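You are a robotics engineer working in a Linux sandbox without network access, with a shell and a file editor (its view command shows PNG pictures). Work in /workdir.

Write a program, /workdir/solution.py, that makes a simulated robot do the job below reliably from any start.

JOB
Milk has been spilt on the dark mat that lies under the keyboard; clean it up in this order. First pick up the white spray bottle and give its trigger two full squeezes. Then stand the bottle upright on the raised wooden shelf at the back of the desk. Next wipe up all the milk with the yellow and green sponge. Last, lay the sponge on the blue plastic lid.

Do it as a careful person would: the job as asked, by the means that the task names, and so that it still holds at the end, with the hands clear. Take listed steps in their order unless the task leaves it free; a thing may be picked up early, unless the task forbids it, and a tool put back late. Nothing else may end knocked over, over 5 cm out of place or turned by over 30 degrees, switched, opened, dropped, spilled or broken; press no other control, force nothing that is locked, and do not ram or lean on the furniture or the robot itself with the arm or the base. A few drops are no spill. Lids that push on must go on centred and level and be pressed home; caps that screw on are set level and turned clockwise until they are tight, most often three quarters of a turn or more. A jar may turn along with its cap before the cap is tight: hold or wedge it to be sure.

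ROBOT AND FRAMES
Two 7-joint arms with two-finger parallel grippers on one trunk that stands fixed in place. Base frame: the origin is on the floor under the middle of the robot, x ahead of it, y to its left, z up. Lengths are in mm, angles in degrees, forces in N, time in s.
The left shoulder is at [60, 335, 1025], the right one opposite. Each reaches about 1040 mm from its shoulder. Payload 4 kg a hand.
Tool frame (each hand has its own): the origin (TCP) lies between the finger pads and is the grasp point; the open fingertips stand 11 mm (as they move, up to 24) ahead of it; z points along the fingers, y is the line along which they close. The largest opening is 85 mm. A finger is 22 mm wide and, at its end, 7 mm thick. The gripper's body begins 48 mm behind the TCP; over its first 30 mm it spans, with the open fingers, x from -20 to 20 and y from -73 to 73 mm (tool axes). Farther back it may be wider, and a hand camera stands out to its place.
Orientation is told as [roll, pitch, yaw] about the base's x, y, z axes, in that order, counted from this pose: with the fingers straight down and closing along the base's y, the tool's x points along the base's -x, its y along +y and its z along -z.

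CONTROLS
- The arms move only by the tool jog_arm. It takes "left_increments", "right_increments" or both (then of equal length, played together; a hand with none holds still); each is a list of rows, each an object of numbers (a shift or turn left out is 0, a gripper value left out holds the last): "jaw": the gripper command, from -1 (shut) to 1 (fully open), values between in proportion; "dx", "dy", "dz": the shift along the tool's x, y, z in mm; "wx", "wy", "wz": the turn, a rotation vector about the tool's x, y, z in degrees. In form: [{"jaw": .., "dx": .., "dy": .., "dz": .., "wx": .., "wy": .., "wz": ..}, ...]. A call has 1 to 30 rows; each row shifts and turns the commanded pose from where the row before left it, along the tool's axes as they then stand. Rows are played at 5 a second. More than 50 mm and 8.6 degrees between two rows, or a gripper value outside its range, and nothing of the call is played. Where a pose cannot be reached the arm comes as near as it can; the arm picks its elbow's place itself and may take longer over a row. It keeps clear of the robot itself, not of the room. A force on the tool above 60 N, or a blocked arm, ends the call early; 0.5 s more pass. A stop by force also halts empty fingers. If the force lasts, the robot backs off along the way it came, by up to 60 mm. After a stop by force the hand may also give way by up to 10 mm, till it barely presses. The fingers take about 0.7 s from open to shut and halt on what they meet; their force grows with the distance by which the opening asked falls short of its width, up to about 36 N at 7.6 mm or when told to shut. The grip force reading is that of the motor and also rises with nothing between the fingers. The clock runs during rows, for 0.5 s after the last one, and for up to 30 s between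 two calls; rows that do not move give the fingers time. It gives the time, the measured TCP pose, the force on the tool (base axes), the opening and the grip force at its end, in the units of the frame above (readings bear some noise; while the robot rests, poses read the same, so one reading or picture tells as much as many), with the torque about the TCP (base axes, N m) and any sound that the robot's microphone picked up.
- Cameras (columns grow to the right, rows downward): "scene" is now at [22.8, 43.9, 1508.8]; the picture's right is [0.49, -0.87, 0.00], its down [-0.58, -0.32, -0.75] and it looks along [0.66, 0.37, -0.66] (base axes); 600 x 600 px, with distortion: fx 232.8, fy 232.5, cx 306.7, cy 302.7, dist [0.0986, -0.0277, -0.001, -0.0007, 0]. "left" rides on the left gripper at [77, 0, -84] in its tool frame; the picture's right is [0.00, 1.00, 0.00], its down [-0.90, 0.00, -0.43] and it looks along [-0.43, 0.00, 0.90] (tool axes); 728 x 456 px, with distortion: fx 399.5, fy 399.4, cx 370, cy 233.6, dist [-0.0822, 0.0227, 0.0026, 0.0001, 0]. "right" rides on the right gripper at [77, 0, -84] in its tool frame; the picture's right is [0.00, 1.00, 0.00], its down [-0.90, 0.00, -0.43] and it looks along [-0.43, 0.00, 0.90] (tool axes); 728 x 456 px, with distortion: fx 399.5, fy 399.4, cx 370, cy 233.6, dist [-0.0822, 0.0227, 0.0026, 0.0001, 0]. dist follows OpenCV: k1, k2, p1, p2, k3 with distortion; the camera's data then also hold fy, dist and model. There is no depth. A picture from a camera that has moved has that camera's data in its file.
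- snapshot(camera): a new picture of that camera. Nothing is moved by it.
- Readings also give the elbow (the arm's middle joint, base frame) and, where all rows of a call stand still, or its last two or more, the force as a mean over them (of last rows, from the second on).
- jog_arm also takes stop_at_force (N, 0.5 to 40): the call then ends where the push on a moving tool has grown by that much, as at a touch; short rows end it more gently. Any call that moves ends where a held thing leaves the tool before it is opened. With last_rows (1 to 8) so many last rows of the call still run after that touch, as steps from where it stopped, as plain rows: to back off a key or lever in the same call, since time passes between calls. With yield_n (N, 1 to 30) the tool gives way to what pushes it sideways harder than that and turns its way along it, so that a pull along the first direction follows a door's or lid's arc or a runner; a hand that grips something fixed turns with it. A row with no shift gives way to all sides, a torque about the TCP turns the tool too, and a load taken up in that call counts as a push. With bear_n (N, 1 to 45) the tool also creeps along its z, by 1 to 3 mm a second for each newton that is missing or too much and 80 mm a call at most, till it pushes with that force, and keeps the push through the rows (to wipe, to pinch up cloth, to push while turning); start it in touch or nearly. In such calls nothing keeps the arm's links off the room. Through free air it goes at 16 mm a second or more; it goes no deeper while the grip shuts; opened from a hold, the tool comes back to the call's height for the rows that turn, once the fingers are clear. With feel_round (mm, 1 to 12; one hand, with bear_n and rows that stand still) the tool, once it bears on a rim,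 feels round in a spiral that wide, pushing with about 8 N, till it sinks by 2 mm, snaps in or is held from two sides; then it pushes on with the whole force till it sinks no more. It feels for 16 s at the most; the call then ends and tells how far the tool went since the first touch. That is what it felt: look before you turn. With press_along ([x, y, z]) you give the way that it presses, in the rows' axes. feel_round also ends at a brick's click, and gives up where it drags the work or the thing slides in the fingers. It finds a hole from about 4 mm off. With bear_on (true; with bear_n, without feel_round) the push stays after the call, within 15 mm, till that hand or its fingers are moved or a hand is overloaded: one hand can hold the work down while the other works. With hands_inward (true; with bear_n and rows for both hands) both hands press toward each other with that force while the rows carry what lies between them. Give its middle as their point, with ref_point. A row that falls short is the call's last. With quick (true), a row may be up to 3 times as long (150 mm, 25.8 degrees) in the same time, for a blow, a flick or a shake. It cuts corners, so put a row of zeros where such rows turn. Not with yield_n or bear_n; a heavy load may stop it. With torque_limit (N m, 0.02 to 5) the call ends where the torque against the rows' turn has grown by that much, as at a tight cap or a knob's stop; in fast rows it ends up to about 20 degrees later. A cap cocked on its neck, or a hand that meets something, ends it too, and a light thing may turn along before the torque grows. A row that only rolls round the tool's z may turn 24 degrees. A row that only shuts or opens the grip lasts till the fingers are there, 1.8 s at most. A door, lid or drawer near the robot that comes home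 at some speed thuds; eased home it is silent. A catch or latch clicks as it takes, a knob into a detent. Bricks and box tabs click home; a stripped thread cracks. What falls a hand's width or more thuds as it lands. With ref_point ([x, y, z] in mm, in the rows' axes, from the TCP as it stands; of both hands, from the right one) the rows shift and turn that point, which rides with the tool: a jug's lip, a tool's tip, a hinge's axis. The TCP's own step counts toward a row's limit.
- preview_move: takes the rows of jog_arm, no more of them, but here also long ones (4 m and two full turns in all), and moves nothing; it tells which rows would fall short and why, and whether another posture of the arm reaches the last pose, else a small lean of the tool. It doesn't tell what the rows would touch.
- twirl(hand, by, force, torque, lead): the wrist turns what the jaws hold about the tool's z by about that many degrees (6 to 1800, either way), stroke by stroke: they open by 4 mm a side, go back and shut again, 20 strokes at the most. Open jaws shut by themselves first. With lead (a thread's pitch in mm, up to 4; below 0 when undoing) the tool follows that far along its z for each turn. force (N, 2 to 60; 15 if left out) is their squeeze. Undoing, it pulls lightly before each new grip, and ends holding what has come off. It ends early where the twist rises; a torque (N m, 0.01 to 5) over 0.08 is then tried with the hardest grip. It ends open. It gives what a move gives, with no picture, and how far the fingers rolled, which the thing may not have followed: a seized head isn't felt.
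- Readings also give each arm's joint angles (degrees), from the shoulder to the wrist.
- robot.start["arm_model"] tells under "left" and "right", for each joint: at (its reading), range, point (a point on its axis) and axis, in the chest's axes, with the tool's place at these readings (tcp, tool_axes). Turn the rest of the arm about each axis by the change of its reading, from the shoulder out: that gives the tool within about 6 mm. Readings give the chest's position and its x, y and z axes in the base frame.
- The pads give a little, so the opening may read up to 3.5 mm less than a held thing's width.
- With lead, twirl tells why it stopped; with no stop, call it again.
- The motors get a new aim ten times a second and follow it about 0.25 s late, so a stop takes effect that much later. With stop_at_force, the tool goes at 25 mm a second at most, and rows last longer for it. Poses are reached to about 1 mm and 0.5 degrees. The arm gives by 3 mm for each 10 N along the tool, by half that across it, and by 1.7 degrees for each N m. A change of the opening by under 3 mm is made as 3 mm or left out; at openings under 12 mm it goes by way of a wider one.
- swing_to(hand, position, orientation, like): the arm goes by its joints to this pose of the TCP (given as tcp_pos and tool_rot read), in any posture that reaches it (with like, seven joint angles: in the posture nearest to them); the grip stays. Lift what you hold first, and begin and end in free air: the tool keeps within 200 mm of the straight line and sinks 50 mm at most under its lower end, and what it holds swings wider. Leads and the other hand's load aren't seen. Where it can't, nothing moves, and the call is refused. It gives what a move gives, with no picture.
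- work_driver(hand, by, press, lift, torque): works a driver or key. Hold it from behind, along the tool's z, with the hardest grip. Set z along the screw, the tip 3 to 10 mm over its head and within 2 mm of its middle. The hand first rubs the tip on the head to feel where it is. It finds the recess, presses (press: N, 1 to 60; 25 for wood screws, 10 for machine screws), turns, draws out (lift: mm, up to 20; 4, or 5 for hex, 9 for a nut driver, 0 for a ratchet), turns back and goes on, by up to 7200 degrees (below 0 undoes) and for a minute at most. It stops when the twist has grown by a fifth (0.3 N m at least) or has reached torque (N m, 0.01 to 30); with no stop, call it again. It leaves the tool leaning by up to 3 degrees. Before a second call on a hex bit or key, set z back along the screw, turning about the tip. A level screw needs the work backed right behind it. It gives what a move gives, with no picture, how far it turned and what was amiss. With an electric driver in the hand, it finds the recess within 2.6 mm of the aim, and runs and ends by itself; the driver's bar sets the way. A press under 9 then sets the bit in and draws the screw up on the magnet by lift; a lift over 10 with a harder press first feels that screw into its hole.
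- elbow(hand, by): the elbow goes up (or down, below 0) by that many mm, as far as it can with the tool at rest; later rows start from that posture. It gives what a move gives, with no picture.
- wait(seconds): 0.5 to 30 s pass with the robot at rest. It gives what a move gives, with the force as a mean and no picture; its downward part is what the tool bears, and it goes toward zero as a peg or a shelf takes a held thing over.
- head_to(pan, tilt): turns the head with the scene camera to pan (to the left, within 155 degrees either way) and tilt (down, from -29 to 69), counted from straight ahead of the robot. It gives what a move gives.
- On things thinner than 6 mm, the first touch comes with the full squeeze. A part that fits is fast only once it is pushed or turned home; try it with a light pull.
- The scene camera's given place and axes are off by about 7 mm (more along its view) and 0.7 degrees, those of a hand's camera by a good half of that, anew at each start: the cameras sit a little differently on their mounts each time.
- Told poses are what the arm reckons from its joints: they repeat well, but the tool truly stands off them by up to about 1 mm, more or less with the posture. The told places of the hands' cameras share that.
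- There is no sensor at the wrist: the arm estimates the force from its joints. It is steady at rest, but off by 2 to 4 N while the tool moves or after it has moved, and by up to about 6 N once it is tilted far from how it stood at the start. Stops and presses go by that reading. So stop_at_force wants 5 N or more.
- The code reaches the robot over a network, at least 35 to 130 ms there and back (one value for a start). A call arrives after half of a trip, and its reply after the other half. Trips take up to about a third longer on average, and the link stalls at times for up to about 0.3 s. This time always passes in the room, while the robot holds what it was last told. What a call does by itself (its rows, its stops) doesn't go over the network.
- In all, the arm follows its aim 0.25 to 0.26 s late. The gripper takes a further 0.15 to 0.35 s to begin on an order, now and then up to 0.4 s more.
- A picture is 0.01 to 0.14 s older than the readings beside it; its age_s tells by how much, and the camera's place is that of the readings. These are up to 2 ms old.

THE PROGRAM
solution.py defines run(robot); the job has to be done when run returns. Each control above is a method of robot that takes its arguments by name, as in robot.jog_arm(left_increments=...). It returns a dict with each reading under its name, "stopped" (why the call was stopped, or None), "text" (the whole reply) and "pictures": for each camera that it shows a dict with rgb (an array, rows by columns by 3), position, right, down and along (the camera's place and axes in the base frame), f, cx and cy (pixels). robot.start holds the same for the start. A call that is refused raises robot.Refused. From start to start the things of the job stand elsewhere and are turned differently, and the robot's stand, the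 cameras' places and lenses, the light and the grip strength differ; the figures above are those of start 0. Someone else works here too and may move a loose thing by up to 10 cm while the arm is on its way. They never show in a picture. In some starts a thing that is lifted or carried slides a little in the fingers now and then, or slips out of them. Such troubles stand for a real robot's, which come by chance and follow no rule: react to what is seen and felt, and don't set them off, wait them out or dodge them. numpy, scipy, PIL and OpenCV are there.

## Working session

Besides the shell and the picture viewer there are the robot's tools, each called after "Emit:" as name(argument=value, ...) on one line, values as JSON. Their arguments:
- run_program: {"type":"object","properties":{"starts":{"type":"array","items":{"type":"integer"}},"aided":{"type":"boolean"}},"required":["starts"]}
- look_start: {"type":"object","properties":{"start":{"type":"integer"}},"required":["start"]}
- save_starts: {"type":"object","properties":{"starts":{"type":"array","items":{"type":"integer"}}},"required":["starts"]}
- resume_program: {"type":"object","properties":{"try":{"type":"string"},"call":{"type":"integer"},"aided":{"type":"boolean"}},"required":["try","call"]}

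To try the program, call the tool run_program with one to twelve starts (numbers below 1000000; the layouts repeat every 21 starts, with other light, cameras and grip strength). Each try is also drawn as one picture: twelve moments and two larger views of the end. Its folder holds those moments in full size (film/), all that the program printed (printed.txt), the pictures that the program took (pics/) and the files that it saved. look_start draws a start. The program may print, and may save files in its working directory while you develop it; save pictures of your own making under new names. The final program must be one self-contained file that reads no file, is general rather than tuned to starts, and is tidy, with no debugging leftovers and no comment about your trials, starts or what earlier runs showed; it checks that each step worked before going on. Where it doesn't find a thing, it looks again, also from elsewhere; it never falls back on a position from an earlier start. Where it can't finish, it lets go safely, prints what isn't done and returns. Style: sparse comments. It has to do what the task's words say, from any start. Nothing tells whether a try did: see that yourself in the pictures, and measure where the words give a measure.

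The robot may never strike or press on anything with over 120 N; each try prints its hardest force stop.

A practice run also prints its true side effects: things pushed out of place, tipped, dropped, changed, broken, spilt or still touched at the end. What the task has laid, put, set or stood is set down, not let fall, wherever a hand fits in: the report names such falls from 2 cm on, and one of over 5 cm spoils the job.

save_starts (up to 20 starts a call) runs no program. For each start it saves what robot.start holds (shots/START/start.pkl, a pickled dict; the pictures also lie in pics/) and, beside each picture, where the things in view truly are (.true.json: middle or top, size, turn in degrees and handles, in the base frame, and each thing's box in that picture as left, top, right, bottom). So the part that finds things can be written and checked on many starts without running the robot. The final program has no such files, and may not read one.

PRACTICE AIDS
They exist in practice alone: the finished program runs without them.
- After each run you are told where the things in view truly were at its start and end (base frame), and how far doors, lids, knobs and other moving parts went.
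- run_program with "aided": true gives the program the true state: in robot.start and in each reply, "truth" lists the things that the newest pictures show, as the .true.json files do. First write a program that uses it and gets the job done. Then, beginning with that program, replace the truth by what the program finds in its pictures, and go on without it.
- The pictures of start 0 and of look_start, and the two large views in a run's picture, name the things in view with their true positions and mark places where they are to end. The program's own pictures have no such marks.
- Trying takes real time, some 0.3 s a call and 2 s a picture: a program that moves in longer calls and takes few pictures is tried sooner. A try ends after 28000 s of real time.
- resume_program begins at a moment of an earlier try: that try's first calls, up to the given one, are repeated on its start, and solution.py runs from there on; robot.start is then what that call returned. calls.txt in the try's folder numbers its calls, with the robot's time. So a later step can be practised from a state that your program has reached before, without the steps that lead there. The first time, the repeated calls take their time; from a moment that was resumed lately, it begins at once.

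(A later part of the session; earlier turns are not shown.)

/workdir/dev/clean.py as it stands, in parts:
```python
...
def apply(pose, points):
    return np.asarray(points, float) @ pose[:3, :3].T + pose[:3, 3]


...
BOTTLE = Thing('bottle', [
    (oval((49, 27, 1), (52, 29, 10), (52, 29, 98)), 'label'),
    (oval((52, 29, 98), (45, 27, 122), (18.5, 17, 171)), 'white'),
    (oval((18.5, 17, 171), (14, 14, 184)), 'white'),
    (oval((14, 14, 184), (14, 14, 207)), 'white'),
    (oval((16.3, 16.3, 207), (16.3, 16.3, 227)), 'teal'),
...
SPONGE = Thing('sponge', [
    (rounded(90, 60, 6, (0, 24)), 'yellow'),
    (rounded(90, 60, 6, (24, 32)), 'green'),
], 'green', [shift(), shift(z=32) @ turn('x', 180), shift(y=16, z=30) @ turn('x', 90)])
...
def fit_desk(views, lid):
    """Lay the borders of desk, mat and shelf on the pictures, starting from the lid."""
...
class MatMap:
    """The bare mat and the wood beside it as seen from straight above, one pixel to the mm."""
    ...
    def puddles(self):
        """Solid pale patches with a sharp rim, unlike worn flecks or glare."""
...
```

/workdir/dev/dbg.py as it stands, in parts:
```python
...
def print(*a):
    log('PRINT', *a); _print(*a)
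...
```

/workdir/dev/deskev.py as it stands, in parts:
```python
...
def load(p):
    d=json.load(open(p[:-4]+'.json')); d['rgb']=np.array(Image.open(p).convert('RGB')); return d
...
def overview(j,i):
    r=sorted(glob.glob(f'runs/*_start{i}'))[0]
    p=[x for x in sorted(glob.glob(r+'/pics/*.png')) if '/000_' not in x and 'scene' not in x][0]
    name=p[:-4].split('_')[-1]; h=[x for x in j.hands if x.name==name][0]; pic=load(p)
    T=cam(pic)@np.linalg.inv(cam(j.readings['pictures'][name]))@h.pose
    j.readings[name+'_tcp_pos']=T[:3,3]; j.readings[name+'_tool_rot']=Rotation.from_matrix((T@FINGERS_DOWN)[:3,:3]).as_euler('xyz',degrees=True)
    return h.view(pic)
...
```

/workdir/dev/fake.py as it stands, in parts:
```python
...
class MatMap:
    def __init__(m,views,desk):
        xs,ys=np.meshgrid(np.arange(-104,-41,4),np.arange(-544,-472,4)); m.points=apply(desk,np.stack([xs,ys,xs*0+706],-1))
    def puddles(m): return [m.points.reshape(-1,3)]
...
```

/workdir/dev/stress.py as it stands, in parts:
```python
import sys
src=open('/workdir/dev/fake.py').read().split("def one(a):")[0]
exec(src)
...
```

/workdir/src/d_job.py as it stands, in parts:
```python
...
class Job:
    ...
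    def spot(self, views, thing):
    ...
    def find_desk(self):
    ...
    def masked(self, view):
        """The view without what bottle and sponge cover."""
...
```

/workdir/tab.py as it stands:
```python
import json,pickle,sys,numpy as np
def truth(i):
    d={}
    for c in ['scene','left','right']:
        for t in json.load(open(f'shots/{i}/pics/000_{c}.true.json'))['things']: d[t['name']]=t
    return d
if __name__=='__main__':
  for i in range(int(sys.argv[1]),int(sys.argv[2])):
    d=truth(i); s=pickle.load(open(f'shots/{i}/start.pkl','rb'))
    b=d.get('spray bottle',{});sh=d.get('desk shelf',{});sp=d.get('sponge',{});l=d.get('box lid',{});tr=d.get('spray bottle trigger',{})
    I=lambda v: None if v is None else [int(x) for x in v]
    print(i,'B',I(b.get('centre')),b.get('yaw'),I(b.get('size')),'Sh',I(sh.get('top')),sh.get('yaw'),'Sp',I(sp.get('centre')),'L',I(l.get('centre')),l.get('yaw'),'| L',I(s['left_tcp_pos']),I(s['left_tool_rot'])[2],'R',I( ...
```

```bash
cd /workdir; cat > dev/pudev.py <<'EOF'
exec(open('/workdir/dev/deskev.py').read().split('def one(i)')[0])
def one(i):
    class R: start=pickle.load(open(f'shots/{i}/start.pkl','rb'))
    j=Job(R()); views=j.find_desk(); o=overview(j,i); D=fit_desk(views[1:]+[o],j.desk)
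    p=MatMap([o],D).puddles()
    if not p: return [i,np.nan,np.nan,np.nan,np.nan,0]
    x=apply(np.linalg.inv(D),p[0]); return [i,*x.min(0)[:2],*x.max(0)[:2],len(p)]
import multiprocessing as mp
L=sorted(int(x) for x in os.listdir('shots') if int(x)>1000)
with mp.Pool(2) as p: A=np.array(p.map(one,L))
print(np.nanmin(A,0),np.nanmedian(A,0),np.nanmax(A,0),np.isnan(A[:,1]).sum()); print(A[np.argsort(A[:,2])][:8])
EOF
python3 dev/pudev.py
```

```text
[4020. -188. -623. -124. -503.    1.] [7005.  -98. -547.  -46. -479.    1.] [7035.   98. -540.  184. -428.    2.] 0
[[6031. -188. -623. -124. -432.    2.]
 [7002.   37. -615.  157. -456.    2.]
 [6015.   22. -599.  146. -437.    2.]
 [7028.   98. -590.  184. -433.    2.]
 [6014.   37. -590.  100. -436.    2.]
 [4020.   34. -590.  156. -434.    2.]
 [6035.   36. -587.   98. -438.    2.]
 [7007.   92. -585.  184. -428.    2.]]
```

```bash
cd /workdir; python3 - <<'EOF'
s=open('dev/pudev.py').read()
s=s.replace("    p=MatMap([o],D).puddles()","    j.desk=D\n    for t in (BOTTLE,SPONGE): j.spot(views,t); j.spot([o],t)\n    p=MatMap([j.masked(o)],D).puddles()")
open('dev/pudev.py','w').write(s)
EOF
python3 dev/pudev.py
```

```text
[4020. -187. -573. -163. -503.    0.] [7005.  -99. -547.  -46. -479.    1.] [7035.  -84. -526.  -30. -473.    2.] 3
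[[6027. -101. -573.  -47. -503.    1.]
 [7028.  -99. -560.  -46. -491.    1.]
 [6030.  -90. -559.  -35. -490.    1.]
 [7007.  -98. -554.  -45. -486.    1.]
 [7035.  -97. -553.  -44. -485.    1.]
 [6014.  -96. -552.  -43. -484.    1.]
 [6013. -100. -550.  -48. -483.    1.]
 [7030.  -99. -550.  -46. -482.    1.]]
```

```bash
cd /workdir; cat >> dev/pudev.py <<'EOF'
print(A[A[:,5]!=1]); print(A[np.argsort(-A[:,3])][:5]); print(A[np.argsort(A[:,1])][:5])
EOF
python3 dev/pudev.py | tail -16
python3 - <<'EOF'
s=open('/workdir/dev/fake.py').read()
s=s.replace("xs,ys=np.meshgrid(np.arange(-104,-41,4),np.arange(-544,-472,4));","xs,ys=np.meshgrid(np.arange(-104,-41,4)+int(os.environ.get('PX',0)),np.arange(-544,-472,4)+int(os.environ.get('PY',0)));")
open('/workdir/dev/fake.py','w').write(s)
EOF
time PX=8 PY=-30 python3 dev/stress.py "[(i,0,'none') for i in range(21)]" | cut -c1-260
```

```text
 [6013. -100. -550.  -48. -483.    1.]
 [7030.  -99. -550.  -46. -482.    1.]]
[[6021.   nan   nan   nan   nan    0.]
 [7000. -187. -526. -163. -502.    2.]
 [7008.   nan   nan   nan   nan    0.]
 [7029.   nan   nan   nan   nan    0.]]
[[7031.  -84. -548.  -30. -480.    1.]
 [6030.  -90. -559.  -35. -490.    1.]
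 [6024.  -94. -545.  -41. -478.    1.]
 [7015.  -95. -541.  -42. -475.    1.]
 [4020.  -94. -547.  -42. -480.    1.]]
[[7000. -187. -526. -163. -502.    2.]
 [6032. -105. -547.  -53. -479.    1.]
 [6018. -105. -549.  -52. -481.    1.]
 [7034. -103. -544.  -50. -476.    1.]
 [7027. -103. -547.  -50. -480.    1.]]
(0, 0, 'none') 5s n90 b(0,60) ST[-50,-90,68 miss -20] >-125,-215,20 bN(-120,2) >385,-110,80 s(0,45) rub h-95 n3 x-30..6 y-44..44 >0,-35,80
(1, 0, 'none') 5s n83 b(180,75) ST[10,-240,76 miss 0] >10,-260,80 bN(180,2) >360,-110,120 s(0,45) rub h-95 n3 x-30..6 y-44..44 >0,-70,-140
(2, 0, 'none') 5s n82 b(180,75) ST[10,-290,73 miss 0] >10,-305,80 bN(180,2) >385,-110,140 s(180,55) rub h-98 n3 x-32..8 y-45..45 >-0,-35,80
(3, 0, 'none') 5s n93 b(0,50) ST[-50,-20,88 miss 0] >10,-215,20 bN(-100,2) >410,-110,60 s(0,55) rub h-84 n3 x-31..7 y-44..44 >0,-35,20
(4, 0, 'none') 5s n89 b(180,75) ST[-50,-240,87 miss 0] >-35,-350,100 bN(140,2) >385,-110,180 s(180,55) rub h-98 n3 x-32..8 y-45..45 >-0,-70,-140
(5, 0, 'none') 9s n91 b(180,75) ST[10,-90,80 miss 0] >10,-260,100 bN(180,2) >410,-110,140 s(0,55) rub h-91 n3 x-28..4 y-42..42 >-35,-70,-80
(6, 0, 'none') 8s n103 b(180,60) ST[-50,-20,88 miss 0] >55,-260,120 bN(180,2) >410,-110,140 s(0,45) rub h-91 n3 x-28..4 y-42..42 >-70,-0,-60
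(7, 0, 'none') 6s n87 b(0,75) ST[-50,-240,67 miss -20] >-35,-260,40 bN(-160,2) >385,-110,100 s(0,45) rub h-95 n3 x-30..6 y-44..44 >-35,-70,-160
(8, 0, 'none') 5s n92 b(0,75) ST[10,-240,56 miss -20] >-35,-215,20 bN(-140,2) >410,-110,80 s(0,55) rub h-84 n3 x-31..7 y-44..44 >0,-35,20
(9, 0, 'none') 5s n87 b(0,75) ST[10,-240,56 miss -20] >-35,-260,20 bN(-140,2) >410,-110,80 s(0,55) rub h-84 n3 x-31..7 y-44..44 >0,-35,20
(10, 0, 'none') 7s n83 b(180,60) ST[10,-240,76 miss 0] >55,-260,120 bN(180,2) >385,-110,160 s(180,70) rub h-86 n3 x-30..6 y-43..43 >0,-70,-80
(11, 0, 'none') 6s n91 b(180,90) ST[10,-240,76 miss 0] >-35,-260,80 bN(160,2) >385,-110,160 nopick s(180,85) >-125,-305,-60 s(0,55) rub h-93 n3 x-30..6 y-43..43 >0,-70,-140
(12, 0, 'none') 6s n97 b(0,90) ST[-50,-290,86 miss 0] >-80,-305,80 bN(160,2) >410,-110,140 s(180,55) rub h-98 n3 x-32..8 y-45..45 >-0,-35,20
(13, 0, 'none') 5s n103 nopick bN(-120,2) >145,-305,100 b(180,60) ST[70,-290,61 miss 0] >55,-305,80 bN(180,2) >410,-110,120 s(180,55) rub h-98 n3 x-32..8 y-45..45 >-0,-70,-140
(14, 0, 'none') 4s n90 b(0,50) ST[-50,-20,68 miss -20] >-35,-215,20 bN(-140,2) >410,-110,80 s(180,55) rub h-84 n3 x-31..7 y-44..44 >0,-35,20
(15, 0, 'none') 5s n96 b(180,90) ST[-50,-240,87 miss 0] >-125,-260,80 bN(180,2) >410,-110,120 s(180,55) rub h-84 n3 x-31..7 y-44..44 >0,-70,-140
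(16, 0, 'none') 6s n89 b(0,75) ST[-50,-240,67 miss -20] >-35,-260,60 bN(180,2) >385,-110,120 s(0,55) rub h-93 n3 x-30..6 y-43..43 >0,-70,-140
(17, 0, 'none') 5s n92 b(0,60) ST[-50,-240,67 miss -20] >10,-260,40 bN(-140,2) >410,-110,80 s(0,55) rub h-98 n3 x-32..8 y-45..45 >-0,-70,-140
(18, 0, 'none') 5s n89 b(0,75) ST[10,-240,56 miss -20] >-35,-215,20 bN(-140,2) >385,-110,80 s(180,45) rub h-95 n3 x-30..6 y-44..44 >0,-70,-140
(19, 0, 'none') 5s n89 b(180,90) ST[-170,-290,113 miss 0] >-170,-305,100 bN(120,2) >385,-110,180 s(0,55) rub h-93 n3 x-30..6 y-43..43 >0,-70,-140
(20, 0, 'none') 10s n93 b(180,75) ST[10,-90,80 miss 0] >10,-260,100 bN(180,2) >410,-110,160 s(0,55) rub h-91 n3 x-28..4 y-41..41 >-35,-70,-80
real	1m4.551s
user	1m59.904s
sys	0m0.117s
```

```bash
cd /workdir; python3 dev/stress.py "[(i,0,k) for k in ('none','slide1','drop2') for i in range(21)]" > dev/stress.out; wc -l < dev/stress.out; grep -c "TROUBLE\|SHORT\|HIT" dev/stress.out; grep "TROUBLE\|SHORT\|HIT" dev/stress.out | cut -c1-300; python3 dev/verify.py 047; cp pics/m.png pics/check047.png; md5sum solution.py; cp solution.py dev/final7.py
```

```text
63
0
12
3372e92bb7751b3ed4d30c3416b489cc  solution.py
```

View /workdir/pics/check047.png

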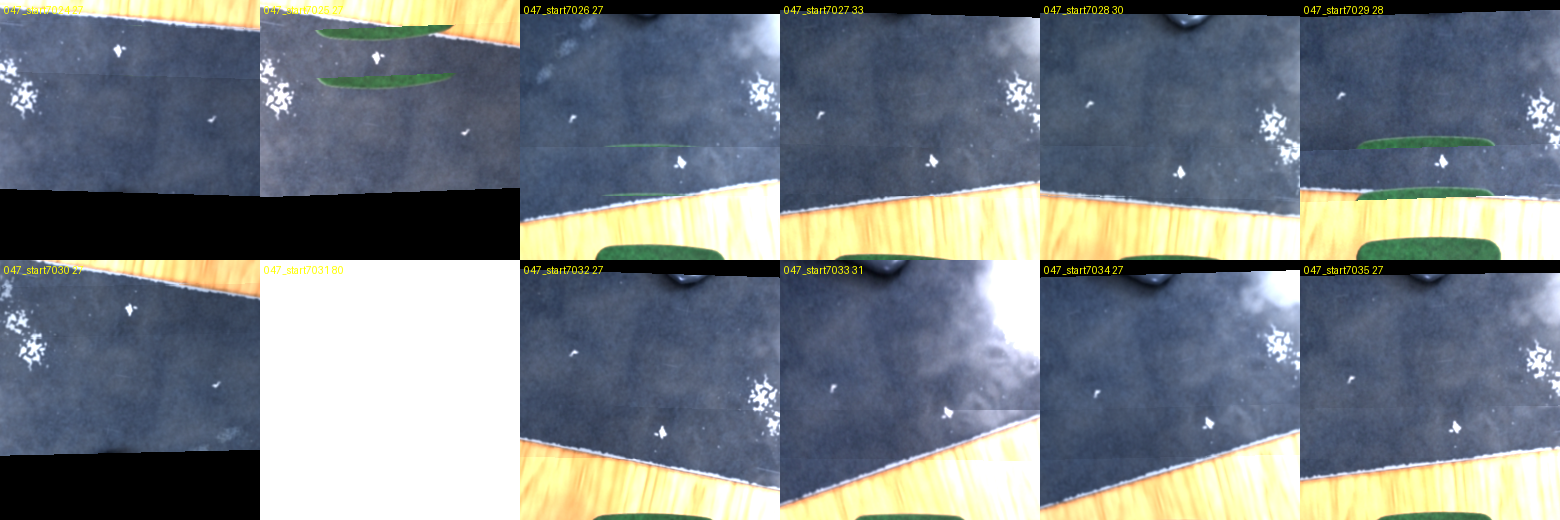

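Emit:
run_program(starts=[7031,8000,8001,8002,8003,8004,8005,8006,8007,8008,8009,8010])

```text
start 7031: the program ran to its end; ended at 274 s after 141 calls; force stops 0; side effects: none; picture: runs/053_start7031/film.png
truly, at the start (base frame, mm): spray bottle middle [767.0, 392.0, 840.0], turned 62.0 degrees; spray bottle trigger middle [750.0, 359.0, 930.0], turned to -0.0 degrees (shut 0.0, open 20.0); desk shelf top [849.0, 651.0, 915.0], turned -45.0 degrees; sponge middle [552.0, 148.0, 721.0]; box lid middle [474.0, 445.0, 717.0], turned 45.0 degrees
truly, at the end (base frame, mm): spray bottle middle [836.0, 655.0, 1050.0], turned 124.0 degrees; spray bottle trigger middle [856.0, 624.0, 1140.0], turned to -0.0 degrees (shut 0.0, open 20.0); desk shelf top [849.0, 651.0, 915.0], turned -45.0 degrees; sponge middle [518.0, 392.0, 741.0]; box lid middle [474.0, 445.0, 717.0], turned 45.0 degrees
truly, parts that move: spray bottle trigger turns from 0 (shut) to 20 (open) degrees: -0 at the start, -0 to 20 on the way, -0 at the end; loudspeaker volume knob turns from 0 (shut) to 270 (open) degrees: 0 at the start, 0 to 0 on the way, 0 at the end; control key slides from 0 (shut) to 4 (open) mm: -0 at the start, -0 to -0 on the way, -0 at the end; shift key slides from 0 (shut) to 4 (open) mm: -0 at the start, -0 to -0 on the way, -0 at the end; function key slides from 0 (shut) to 4 (open) mm: -0 at the start, -0 to -0 on the way, -0 at the end; caps lock key slides from 0 (shut) to 4 (open) mm: -0 at the start, -0 to -0 on the way, -0 at the end; alt key slides from 0 (shut) to 4 (open) mm: -0 at the start, -0 to -0 on the way, -0 at the end; tab key slides from 0 (shut) to 4 (open) mm: -0 at the start, -0 to -0 on the way, -0 at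 the end

start 8000: the program ran to its end; ended at 283 s after 141 calls; force stops 0; side effects: none; picture: runs/053_start8000/film.png
truly, at the start (base frame, mm): spray bottle middle [341.0, -770.0, 840.0], turned 165.0 degrees; spray bottle trigger middle [376.0, -779.0, 930.0], turned to -0.0 degrees (shut 0.0, open 20.0); desk shelf top [686.0, -884.0, 915.0], turned -135.0 degrees; sponge middle [145.0, -552.0, 721.0]; box lid middle [481.0, -509.0, 717.0], turned -45.0 degrees
truly, at the end (base frame, mm): spray bottle middle [696.0, -885.0, 1050.0], turned 115.0 degrees; spray bottle trigger middle [711.0, -918.0, 1140.0], turned to -0.0 degrees (shut 0.0, open 20.0); sponge middle [432.0, -510.0, 741.0]; box lid middle [481.0, -509.0, 717.0], turned -45.0 degrees
truly, parts that move: spray bottle trigger turns from 0 (shut) to 20 (open) degrees: -0 at the start, -0 to 20 on the way, -0 at the end; loudspeaker volume knob turns from 0 (shut) to 270 (open) degrees: 0 at the start, 0 to 0 on the way, 0 at the end; control key slides from 0 (shut) to 4 (open) mm: -0 at the start, -0 to -0 on the way, -0 at the end; function key slides from 0 (shut) to 4 (open) mm: -0 at the start, -0 to -0 on the way, -0 at the end; shift key slides from 0 (shut) to 4 (open) mm: -0 at the start, -0 to -0 on the way, -0 at the end; alt key slides from 0 (shut) to 4 (open) mm: -0 at the start, -0 to -0 on the way, -0 at the end; caps lock key slides from 0 (shut) to 4 (open) mm: -0 at the start, -0 to -0 on the way, -0 at the end; letter z key slides from 0 (shut) to 4 (open) mm: -0 at the start, -0 to -0 on the way, -0 at the end

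start 8001: the program ran to its end; ended at 283 s after 141 calls; force stops 0; side effects: none; picture: runs/053_start8001/film.png
truly, at the start (base frame, mm): spray bottle middle [807.0, 395.0, 840.0], turned 19.0 degrees; spray bottle trigger middle [772.0, 383.0, 930.0], turned to -0.0 degrees (shut 0.0, open 20.0); desk shelf top [884.0, 686.0, 915.0], turned -45.0 degrees; sponge middle [610.0, 79.0, 721.0]; box lid middle [509.0, 481.0, 717.0], turned 45.0 degrees
truly, at the end (base frame, mm): spray bottle middle [862.0, 674.0, 1050.0], turned 146.0 degrees; spray bottle trigger middle [893.0, 653.0, 1140.0], turned to -0.0 degrees (shut 0.0, open 20.0); sponge middle [509.0, 431.0, 741.0]; box lid middle [509.0, 481.0, 717.0], turned 45.0 degrees
truly, parts that move: spray bottle trigger turns from 0 (shut) to 20 (open) degrees: -0 at the start, -0 to 20 on the way, -0 at the end; loudspeaker volume knob turns from 0 (shut) to 270 (open) degrees: 0 at the start, 0 to 0 on the way, 0 at the end; control key slides from 0 (shut) to 4 (open) mm: -0 at the start, -0 to -0 on the way, -0 at the end; shift key slides from 0 (shut) to 4 (open) mm: -0 at the start, -0 to -0 on the way, -0 at the end; function key slides from 0 (shut) to 4 (open) mm: -0 at the start, -0 to -0 on the way, -0 at the end; alt key slides from 0 (shut) to 4 (open) mm: -0 at the start, -0 to -0 on the way, -0 at the end; caps lock key slides from 0 (shut) to 4 (open) mm: -0 at the start, -0 to -0 on the way, -0 at the end; letter z key slides from 0 (shut) to 4 (open) mm: -0 at the start, -0 to -0 on the way, -0 at the end

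start 8002: the program ran to its end; ended at 255 s after 132 calls; force stops 0; side effects: none; picture: runs/053_start8002/film.png
truly, at the start (base frame, mm): spray bottle middle [761.0, 370.0, 840.0], turned 156.0 degrees; spray bottle trigger middle [794.0, 355.0, 930.0], turned to -0.0 degrees (shut 0.0, open 20.0); sponge middle [623.0, 179.0, 721.0]; box lid middle [509.0, 481.0, 717.0], turned 45.0 degrees
truly, at the end (base frame, mm): spray bottle middle [847.0, 657.0, 1050.0], turned 166.0 degrees; spray bottle trigger middle [882.0, 648.0, 1140.0], turned to -0.0 degrees (shut 0.0, open 20.0); sponge middle [555.0, 429.0, 741.0]; box lid middle [509.0, 481.0, 717.0], turned 45.0 degrees
truly, parts that move: spray bottle trigger turns from 0 (shut) to 20 (open) degrees: -0 at the start, -0 to 20 on the way, -0 at the end; loudspeaker volume knob turns from 0 (shut) to 270 (open) degrees: 0 at the start, 0 to 0 on the way, 0 at the end; control key slides from 0 (shut) to 4 (open) mm: -0 at the start, -0 to -0 on the way, -0 at the end; shift key slides from 0 (shut) to 4 (open) mm: -0 at the start, -0 to -0 on the way, -0 at the end; function key slides from 0 (shut) to 4 (open) mm: -0 at the start, -0 to -0 on the way, -0 at the end; caps lock key slides from 0 (shut) to 4 (open) mm: -0 at the start, -0 to -0 on the way, -0 at the end; tab key slides from 0 (shut) to 4 (open) mm: -0 at the start, -0 to -0 on the way, -0 at the end; alt key slides from 0 (shut) to 4 (open) mm: -0 at the start, -0 to -0 on the way, -0 at the end

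start 8003: the program ran to its end; ended at 268 s after 140 calls; force stops 0; side effects: none; picture: runs/053_start8003/film.png
truly, at the start (base frame, mm): spray bottle middle [658.0, 218.0, 840.0], turned 97.0 degrees; spray bottle trigger middle [662.0, 182.0, 930.0], turned to -0.0 degrees (shut 0.0, open 20.0); sponge middle [537.0, 89.0, 721.0]; box lid middle [474.0, 446.0, 717.0], turned 45.0 degrees
truly, at the end (base frame, mm): spray bottle middle [846.0, 654.0, 1050.0], turned -176.0 degrees; spray bottle trigger middle [883.0, 657.0, 1140.0], turned to -0.0 degrees (shut 0.0, open 20.0); desk shelf top [848.0, 651.0, 915.0], turned -45.0 degrees; sponge middle [496.0, 422.0, 741.0]; box lid middle [474.0, 446.0, 717.0], turned 45.0 degrees
truly, parts that move: spray bottle trigger turns from 0 (shut) to 20 (open) degrees: -0 at the start, -0 to 20 on the way, -0 at the end; control key slides from 0 (shut) to 4 (open) mm: -0 at the start, -0 to -0 on the way, -0 at the end; shift key slides from 0 (shut) to 4 (open) mm: -0 at the start, -0 to -0 on the way, -0 at the end; caps lock key slides from 0 (shut) to 4 (open) mm: -0 at the start, -0 to -0 on the way, -0 at the end; tab key slides from 0 (shut) to 4 (open) mm: -0 at the start, -0 to -0 on the way, -0 at the end; loudspeaker volume knob turns from 0 (shut) to 270 (open) degrees: 0 at the start, 0 to 0 on the way, 0 at the end; function key slides from 0 (shut) to 4 (open) mm: -0 at the start, -0 to -0 on the way, -0 at the end; letter z key slides from 0 (shut) to 4 (open) mm: -0 at the start, -0 to -0 on the way, -0 at the end

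start 8004: the program ran to its end; ended at 289 s after 150 calls; force stops 0; side effects: none; picture: runs/053_start8004/film.png
truly, at the start (base frame, mm): spray bottle middle [839.0, 370.0, 840.0], turned 44.0 degrees; spray bottle trigger middle [812.0, 344.0, 930.0], turned to -0.0 degrees (shut 0.0, open 20.0); sponge middle [618.0, 115.0, 721.0]; box lid middle [509.0, 410.0, 717.0], turned 45.0 degrees
truly, at the end (base frame, mm): spray bottle middle [878.0, 620.0, 1050.0], turned 103.0 degrees; spray bottle trigger middle [887.0, 585.0, 1140.0], turned to -0.0 degrees (shut 0.0, open 20.0); desk shelf top [884.0, 615.0, 915.0], turned -45.0 degrees; sponge middle [510.0, 362.0, 741.0]; box lid middle [509.0, 410.0, 717.0], turned 45.0 degrees
truly, parts that move: spray bottle trigger turns from 0 (shut) to 20 (open) degrees: -0 at the start, -0 to 20 on the way, -0 at the end; loudspeaker volume knob turns from 0 (shut) to 270 (open) degrees: 0 at the start, 0 to 0 on the way, 0 at the end; control key slides from 0 (shut) to 4 (open) mm: -0 at the start, -0 to -0 on the way, -0 at the end; function key slides from 0 (shut) to 4 (open) mm: -0 at the start, -0 to -0 on the way, -0 at the end; shift key slides from 0 (shut) to 4 (open) mm: -0 at the start, -0 to -0 on the way, -0 at the end; alt key slides from 0 (shut) to 4 (open) mm: -0 at the start, -0 to -0 on the way, -0 at the end; caps lock key slides from 0 (shut) to 4 (open) mm: -0 at the start, -0 to -0 on the way, -0 at the end; letter z key slides from 0 (shut) to 4 (open) mm: -0 at the start, -0 to -0 on the way, -0 at the end

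start 8005: the program ran to its end; ended at 278 s after 147 calls; force stops 0; side effects: none; picture: runs/053_start8005/film.png
truly, at the start (base frame, mm): spray bottle middle [579.0, 220.0, 840.0], turned 132.0 degrees; spray bottle trigger middle [603.0, 193.0, 930.0], turned to -0.0 degrees (shut 0.0, open 20.0); sponge middle [750.0, 262.0, 721.0]; box lid middle [474.0, 445.0, 717.0], turned 45.0 degrees
truly, at the end (base frame, mm): spray bottle middle [848.0, 662.0, 1050.0], turned -175.0 degrees; spray bottle trigger middle [885.0, 665.0, 1140.0], turned to -0.0 degrees (shut 0.0, open 20.0); desk shelf top [849.0, 651.0, 915.0], turned -45.0 degrees; sponge middle [526.0, 394.0, 741.0]; box lid middle [474.0, 445.0, 717.0], turned 45.0 degrees
truly, parts that move: spray bottle trigger turns from 0 (shut) to 20 (open) degrees: -0 at the start, -0 to 20 on the way, -0 at the end; space key slides from 0 (shut) to 4 (open) mm: -0 at the start, -0 to -0 on the way, -0 at the end; alt key slides from 0 (shut) to 4 (open) mm: -0 at the start, -0 to -0 on the way, -0 at the end; function key slides from 0 (shut) to 4 (open) mm: -0 at the start, -0 to -0 on the way, -0 at the end; second alt key slides from 0 (shut) to 4 (open) mm: -0 at the start, -0 to -0 on the way, -0 at the end; letter b key slides from 0 (shut) to 4 (open) mm: -0 at the start, -0 to -0 on the way, -0 at the end; letter n key slides from 0 (shut) to 4 (open) mm: -0 at the start, -0 to -0 on the way, -0 at the end; letter v key slides from 0 (shut) to 4 (open) mm: -0 at the start, -0 to -0 on the way, -0 at the end

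start 8006: the program ran to its end; ended at 289 s after 153 calls; force stops 0; side effects: none; picture: runs/053_start8006/film.png
truly, at the start (base frame, mm): spray bottle middle [358.0, -789.0, 840.0], turned 99.0 degrees; desk shelf top [686.0, -884.0, 915.0], turned -135.0 degrees; sponge middle [226.0, -561.0, 721.0]; box lid middle [481.0, -509.0, 717.0], turned -45.0 degrees
truly, at the end (base frame, mm): spray bottle middle [696.0, -875.0, 1050.0], turned 96.0 degrees; spray bottle trigger middle [700.0, -911.0, 1140.0], turned to -0.0 degrees (shut 0.0, open 20.0); desk shelf top [686.0, -884.0, 915.0], turned -135.0 degrees; sponge middle [404.0, -486.0, 741.0]; box lid middle [481.0, -509.0, 717.0], turned -45.0 degrees
truly, parts that move: loudspeaker volume knob turns from 0 (shut) to 270 (open) degrees: 0 at the start, 0 to 0 on the way, 0 at the end; spray bottle trigger turns from 0 (shut) to 20 (open) degrees: -0 at the start, -0 to 20 on the way, -0 at the end; control key slides from 0 (shut) to 4 (open) mm: -0 at the start, -0 to -0 on the way, -0 at the end; shift key slides from 0 (shut) to 4 (open) mm: -0 at the start, -0 to -0 on the way, -0 at the end; caps lock key slides from 0 (shut) to 4 (open) mm: -0 at the start, -0 to -0 on the way, -0 at the end; function key slides from 0 (shut) to 4 (open) mm: -0 at the start, -0 to -0 on the way, -0 at the end; tab key slides from 0 (shut) to 4 (open) mm: -0 at the start, -0 to -0 on the way, -0 at the end; letter z key slides from 0 (shut) to 4 (open) mm: -0 at the start, -0 to -0 on the way, -0 at the end

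start 8007: the program ran to its end; ended at 275 s after 140 calls; force stops 0; side effects: none; picture: runs/053_start8007/film.png
truly, at the start (base frame, mm): spray bottle middle [409.0, -844.0, 840.0], turned -163.0 degrees; spray bottle trigger middle [444.0, -833.0, 930.0], turned to -0.0 degrees (shut 0.0, open 20.0); desk shelf top [686.0, -884.0, 915.0], turned -135.0 degrees; sponge middle [187.0, -536.0, 721.0]; box lid middle [481.0, -509.0, 717.0], turned -45.0 degrees
truly, at the end (base frame, mm): spray bottle middle [698.0, -866.0, 1050.0], turned 119.0 degrees; spray bottle trigger middle [715.0, -898.0, 1140.0], turned to -0.0 degrees (shut 0.0, open 20.0); desk shelf top [686.0, -884.0, 915.0], turned -135.0 degrees; sponge middle [428.0, -459.0, 741.0]; box lid middle [481.0, -509.0, 717.0], turned -45.0 degrees
truly, parts that move: spray bottle trigger turns from 0 (shut) to 20 (open) degrees: -0 at the start, -0 to 20 on the way, -0 at the end; loudspeaker volume knob turns from 0 (shut) to 270 (open) degrees: 0 at the start, 0 to 0 on the way, 0 at the end; control key slides from 0 (shut) to 4 (open) mm: -0 at the start, -0 to -0 on the way, -0 at the end; shift key slides from 0 (shut) to 4 (open) mm: -0 at the start, -0 to -0 on the way, -0 at the end; function key slides from 0 (shut) to 4 (open) mm: -0 at the start, -0 to -0 on the way, -0 at the end; caps lock key slides from 0 (shut) to 4 (open) mm: -0 at the start, -0 to -0 on the way, -0 at the end; tab key slides from 0 (shut) to 4 (open) mm: -0 at the start, -0 to -0 on the way, -0 at the end; alt key slides from 0 (shut) to 4 (open) mm: -0 at the start, -0 to -0 on the way, -0 at the end

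start 8008: the program ran to its end; ended at 264 s after 138 calls; force stops 0; side effects: none; picture: runs/053_start8008/film.png
truly, at the start (base frame, mm): spray bottle middle [684.0, 253.0, 840.0], turned 43.0 degrees; spray bottle trigger middle [657.0, 228.0, 930.0], turned to -0.0 degrees (shut 0.0, open 20.0); sponge middle [579.0, 155.0, 721.0]; box lid middle [509.0, 481.0, 717.0], turned 45.0 degrees
truly, at the end (base frame, mm): spray bottle middle [852.0, 679.0, 1050.0], turned 121.0 degrees; spray bottle trigger middle [871.0, 648.0, 1140.0], turned to -0.0 degrees (shut 0.0, open 20.0); sponge middle [535.0, 407.0, 741.0]; box lid middle [509.0, 481.0, 717.0], turned 45.0 degrees
truly, parts that move: spray bottle trigger turns from 0 (shut) to 20 (open) degrees: -0 at the start, -0 to 20 on the way, -0 at the end; control key slides from 0 (shut) to 4 (open) mm: -0 at the start, -0 to -0 on the way, -0 at the end; loudspeaker volume knob turns from 0 (shut) to 270 (open) degrees: 0 at the start, 0 to 0 on the way, 0 at the end; shift key slides from 0 (shut) to 4 (open) mm: -0 at the start, -0 to -0 on the way, -0 at the end; function key slides from 0 (shut) to 4 (open) mm: -0 at the start, -0 to -0 on the way, -0 at the end; caps lock key slides from 0 (shut) to 4 (open) mm: -0 at the start, -0 to -0 on the way, -0 at the end; alt key slides from 0 (shut) to 4 (open) mm: -0 at the start, -0 to -0 on the way, -0 at the end; letter z key slides from 0 (shut) to 4 (open) mm: -0 at the start, -0 to -0 on the way, -0 at the end

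start 8009: the program ran to its end; ended at 277 s after 144 calls; force stops 0; side effects: none; picture: runs/053_start8009/film.png
truly, at the start (base frame, mm): spray bottle middle [694.0, 268.0, 840.0], turned -48.0 degrees; spray bottle trigger middle [669.0, 295.0, 930.0], turned to -0.0 degrees (shut 0.0, open 20.0); sponge middle [627.0, 80.0, 721.0]; box lid middle [509.0, 410.0, 717.0], turned 45.0 degrees
truly, at the end (base frame, mm): spray bottle middle [874.0, 618.0, 1050.0], turned 124.0 degrees; spray bottle trigger middle [894.0, 588.0, 1140.0], turned to -0.0 degrees (shut 0.0, open 20.0); desk shelf top [884.0, 615.0, 915.0], turned -45.0 degrees; sponge middle [533.0, 383.0, 741.0]; box lid middle [509.0, 410.0, 717.0], turned 45.0 degrees
truly, parts that move: spray bottle trigger turns from 0 (shut) to 20 (open) degrees: -0 at the start, -0 to 20 on the way, -0 at the end; loudspeaker volume knob turns from 0 (shut) to 270 (open) degrees: 0 at the start, 0 to 0 on the way, 0 at the end; control key slides from 0 (shut) to 4 (open) mm: -0 at the start, -0 to -0 on the way, -0 at the end; shift key slides from 0 (shut) to 4 (open) mm: -0 at the start, -0 to -0 on the way, -0 at the end; function key slides from 0 (shut) to 4 (open) mm: -0 at the start, -0 to -0 on the way, -0 at the end; caps lock key slides from 0 (shut) to 4 (open) mm: -0 at the start, -0 to -0 on the way, -0 at the end; alt key slides from 0 (shut) to 4 (open) mm: -0 at the start, -0 to -0 on the way, -0 at the end; letter z key slides from 0 (shut) to 4 (open) mm: -0 at the start, -0 to -0 on the way, -0 at the end

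start 8010: the program ran to its end; ended at 290 s after 141 calls; force stops 0; side effects: none; picture: runs/053_start8010/film.png
truly, at the start (base frame, mm): spray bottle middle [710.0, 272.0, 840.0], turned -9.0 degrees; spray bottle trigger middle [674.0, 278.0, 930.0], turned to -0.0 degrees (shut 0.0, open 20.0); sponge middle [560.0, 163.0, 721.0]; box lid middle [509.0, 410.0, 717.0], turned 45.0 degrees
truly, at the end (base frame, mm): spray bottle middle [874.0, 624.0, 1050.0], turned 145.0 degrees; spray bottle trigger middle [904.0, 603.0, 1140.0], turned to -0.0 degrees (shut 0.0, open 20.0); desk shelf top [884.0, 615.0, 915.0], turned -45.0 degrees; sponge middle [537.0, 385.0, 741.0]; box lid middle [509.0, 410.0, 717.0], turned 45.0 degrees
truly, parts that move: spray bottle trigger turns from 0 (shut) to 20 (open) degrees: -0 at the start, -0 to 20 on the way, -0 at the end; loudspeaker volume knob turns from 0 (shut) to 270 (open) degrees: 0 at the start, 0 to 0 on the way, 0 at the end; control key slides from 0 (shut) to 4 (open) mm: -0 at the start, -0 to -0 on the way, -0 at the end; shift key slides from 0 (shut) to 4 (open) mm: -0 at the start, -0 to -0 on the way, -0 at the end; alt key slides from 0 (shut) to 4 (open) mm: -0 at the start, -0 to -0 on the way, -0 at the end; space key slides from 0 (shut) to 4 (open) mm: -0 at the start, -0 to -0 on the way, -0 at the end; second alt key slides from 0 (shut) to 4 (open) mm: -0 at the start, -0 to -0 on the way, -0 at the end; play key slides from 0 (shut) to 2 (open) mm: -0 at the start, -0 to -0 on the way, -0 at the end
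Trouble while squeezing the trigger twice: no way to carry the bottle there.
```

```bash
cd /workdir; grep -H . runs/053_*/printed.txt; python3 dev/verify.py 053; cp pics/m.png pics/v.png; python3 dev/diffall.py 053; python3 - <<'EOF'
from PIL import Image
a=Image.open('/workdir/pics/v.png'); b=Image.open('/workdir/pics/m.png')
W=Image.new('RGB',(a.width,a.height+b.height)); W.paste(a,(0,0)); W.paste(b,(0,a.height)); W.save('/workdir/pics/check053.png')
EOF
cut -c1-60 runs/053_start8010/calls.txt | sed -n '1,70p' | tr '\n' ';'
```

```text
runs/053_start8010/printed.txt:Trouble while squeezing the trigger twice: no way to carry the bottle there.
12
12
1 5.5 s jog_arm;2 8.2 s swing_to;3 10.7 s swing_to;4 11.9 s jog_arm;5 13.1 s wait;6 13.2 s snapshot;7 17.8 s jog_arm;8 20.4 s jog_arm;9 21.5 s wait;10 21.7 s snapshot;11 23.2 s jog_arm;12 24.4 s wait;13 24.5 s snapshot;14 25.6 s jog_arm;15 27.7 s jog_arm;16 30.3 s jog_arm;17 31.7 s jog_arm;18 37.0 s jog_arm;19 42.1 s jog_arm;20 44.3 s jog_arm;21 45.1 s jog_arm;22 46.3 s wait;23 46.4 s snapshot;24 48.5 s jog_arm;25 49.6 s wait;26 49.7 s snapshot;27 51.4 s jog_arm;28 53.6 s jog_arm;29 55.0 s jog_arm;30 56.9 s jog_arm;31 58.8 s jog_arm;32 60.7 s jog_arm;33 62.9 s jog_arm;34 64.3 s jog_arm;35 66.2 s jog_arm;36 68.1 s jog_arm;37 70.0 s jog_arm;38 71.8 s jog_arm;39 74.4 s jog_arm;40 75.5 s wait;41 75.6 s snapshot;42 80.0 s jog_arm;43 84.7 s jog_arm;44 86.2 s jog_arm;45 88.8 s jog_arm;46 90.0 s wait;47 90.1 s snapshot;48 93.2 s swing_to;49 96.8 s swing_to;50 100.5 s swing_to;51 103.3 s swing_to;52 106.1 s swing_to;53 107.5 s jog_arm;54 109.7 s jog_arm;55 110.8 s wait;56 110.9 s snapshot;57 112.5 s jog_arm;58 113.7 s wait;59 113.8 s snapshot;60 115.0 s jog_arm;61 117.0 s jog_arm;62 119.6 s jog_arm;63 121.1 s jog_arm;64 124.0 s jog_arm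;65 129.8 s jog_arm;66 134.8 s jog_arm;67 137.8 s jog_arm;68 139.2 s jog_arm;69 141.4 s jog_arm;70 143.4 s jog_arm;
```

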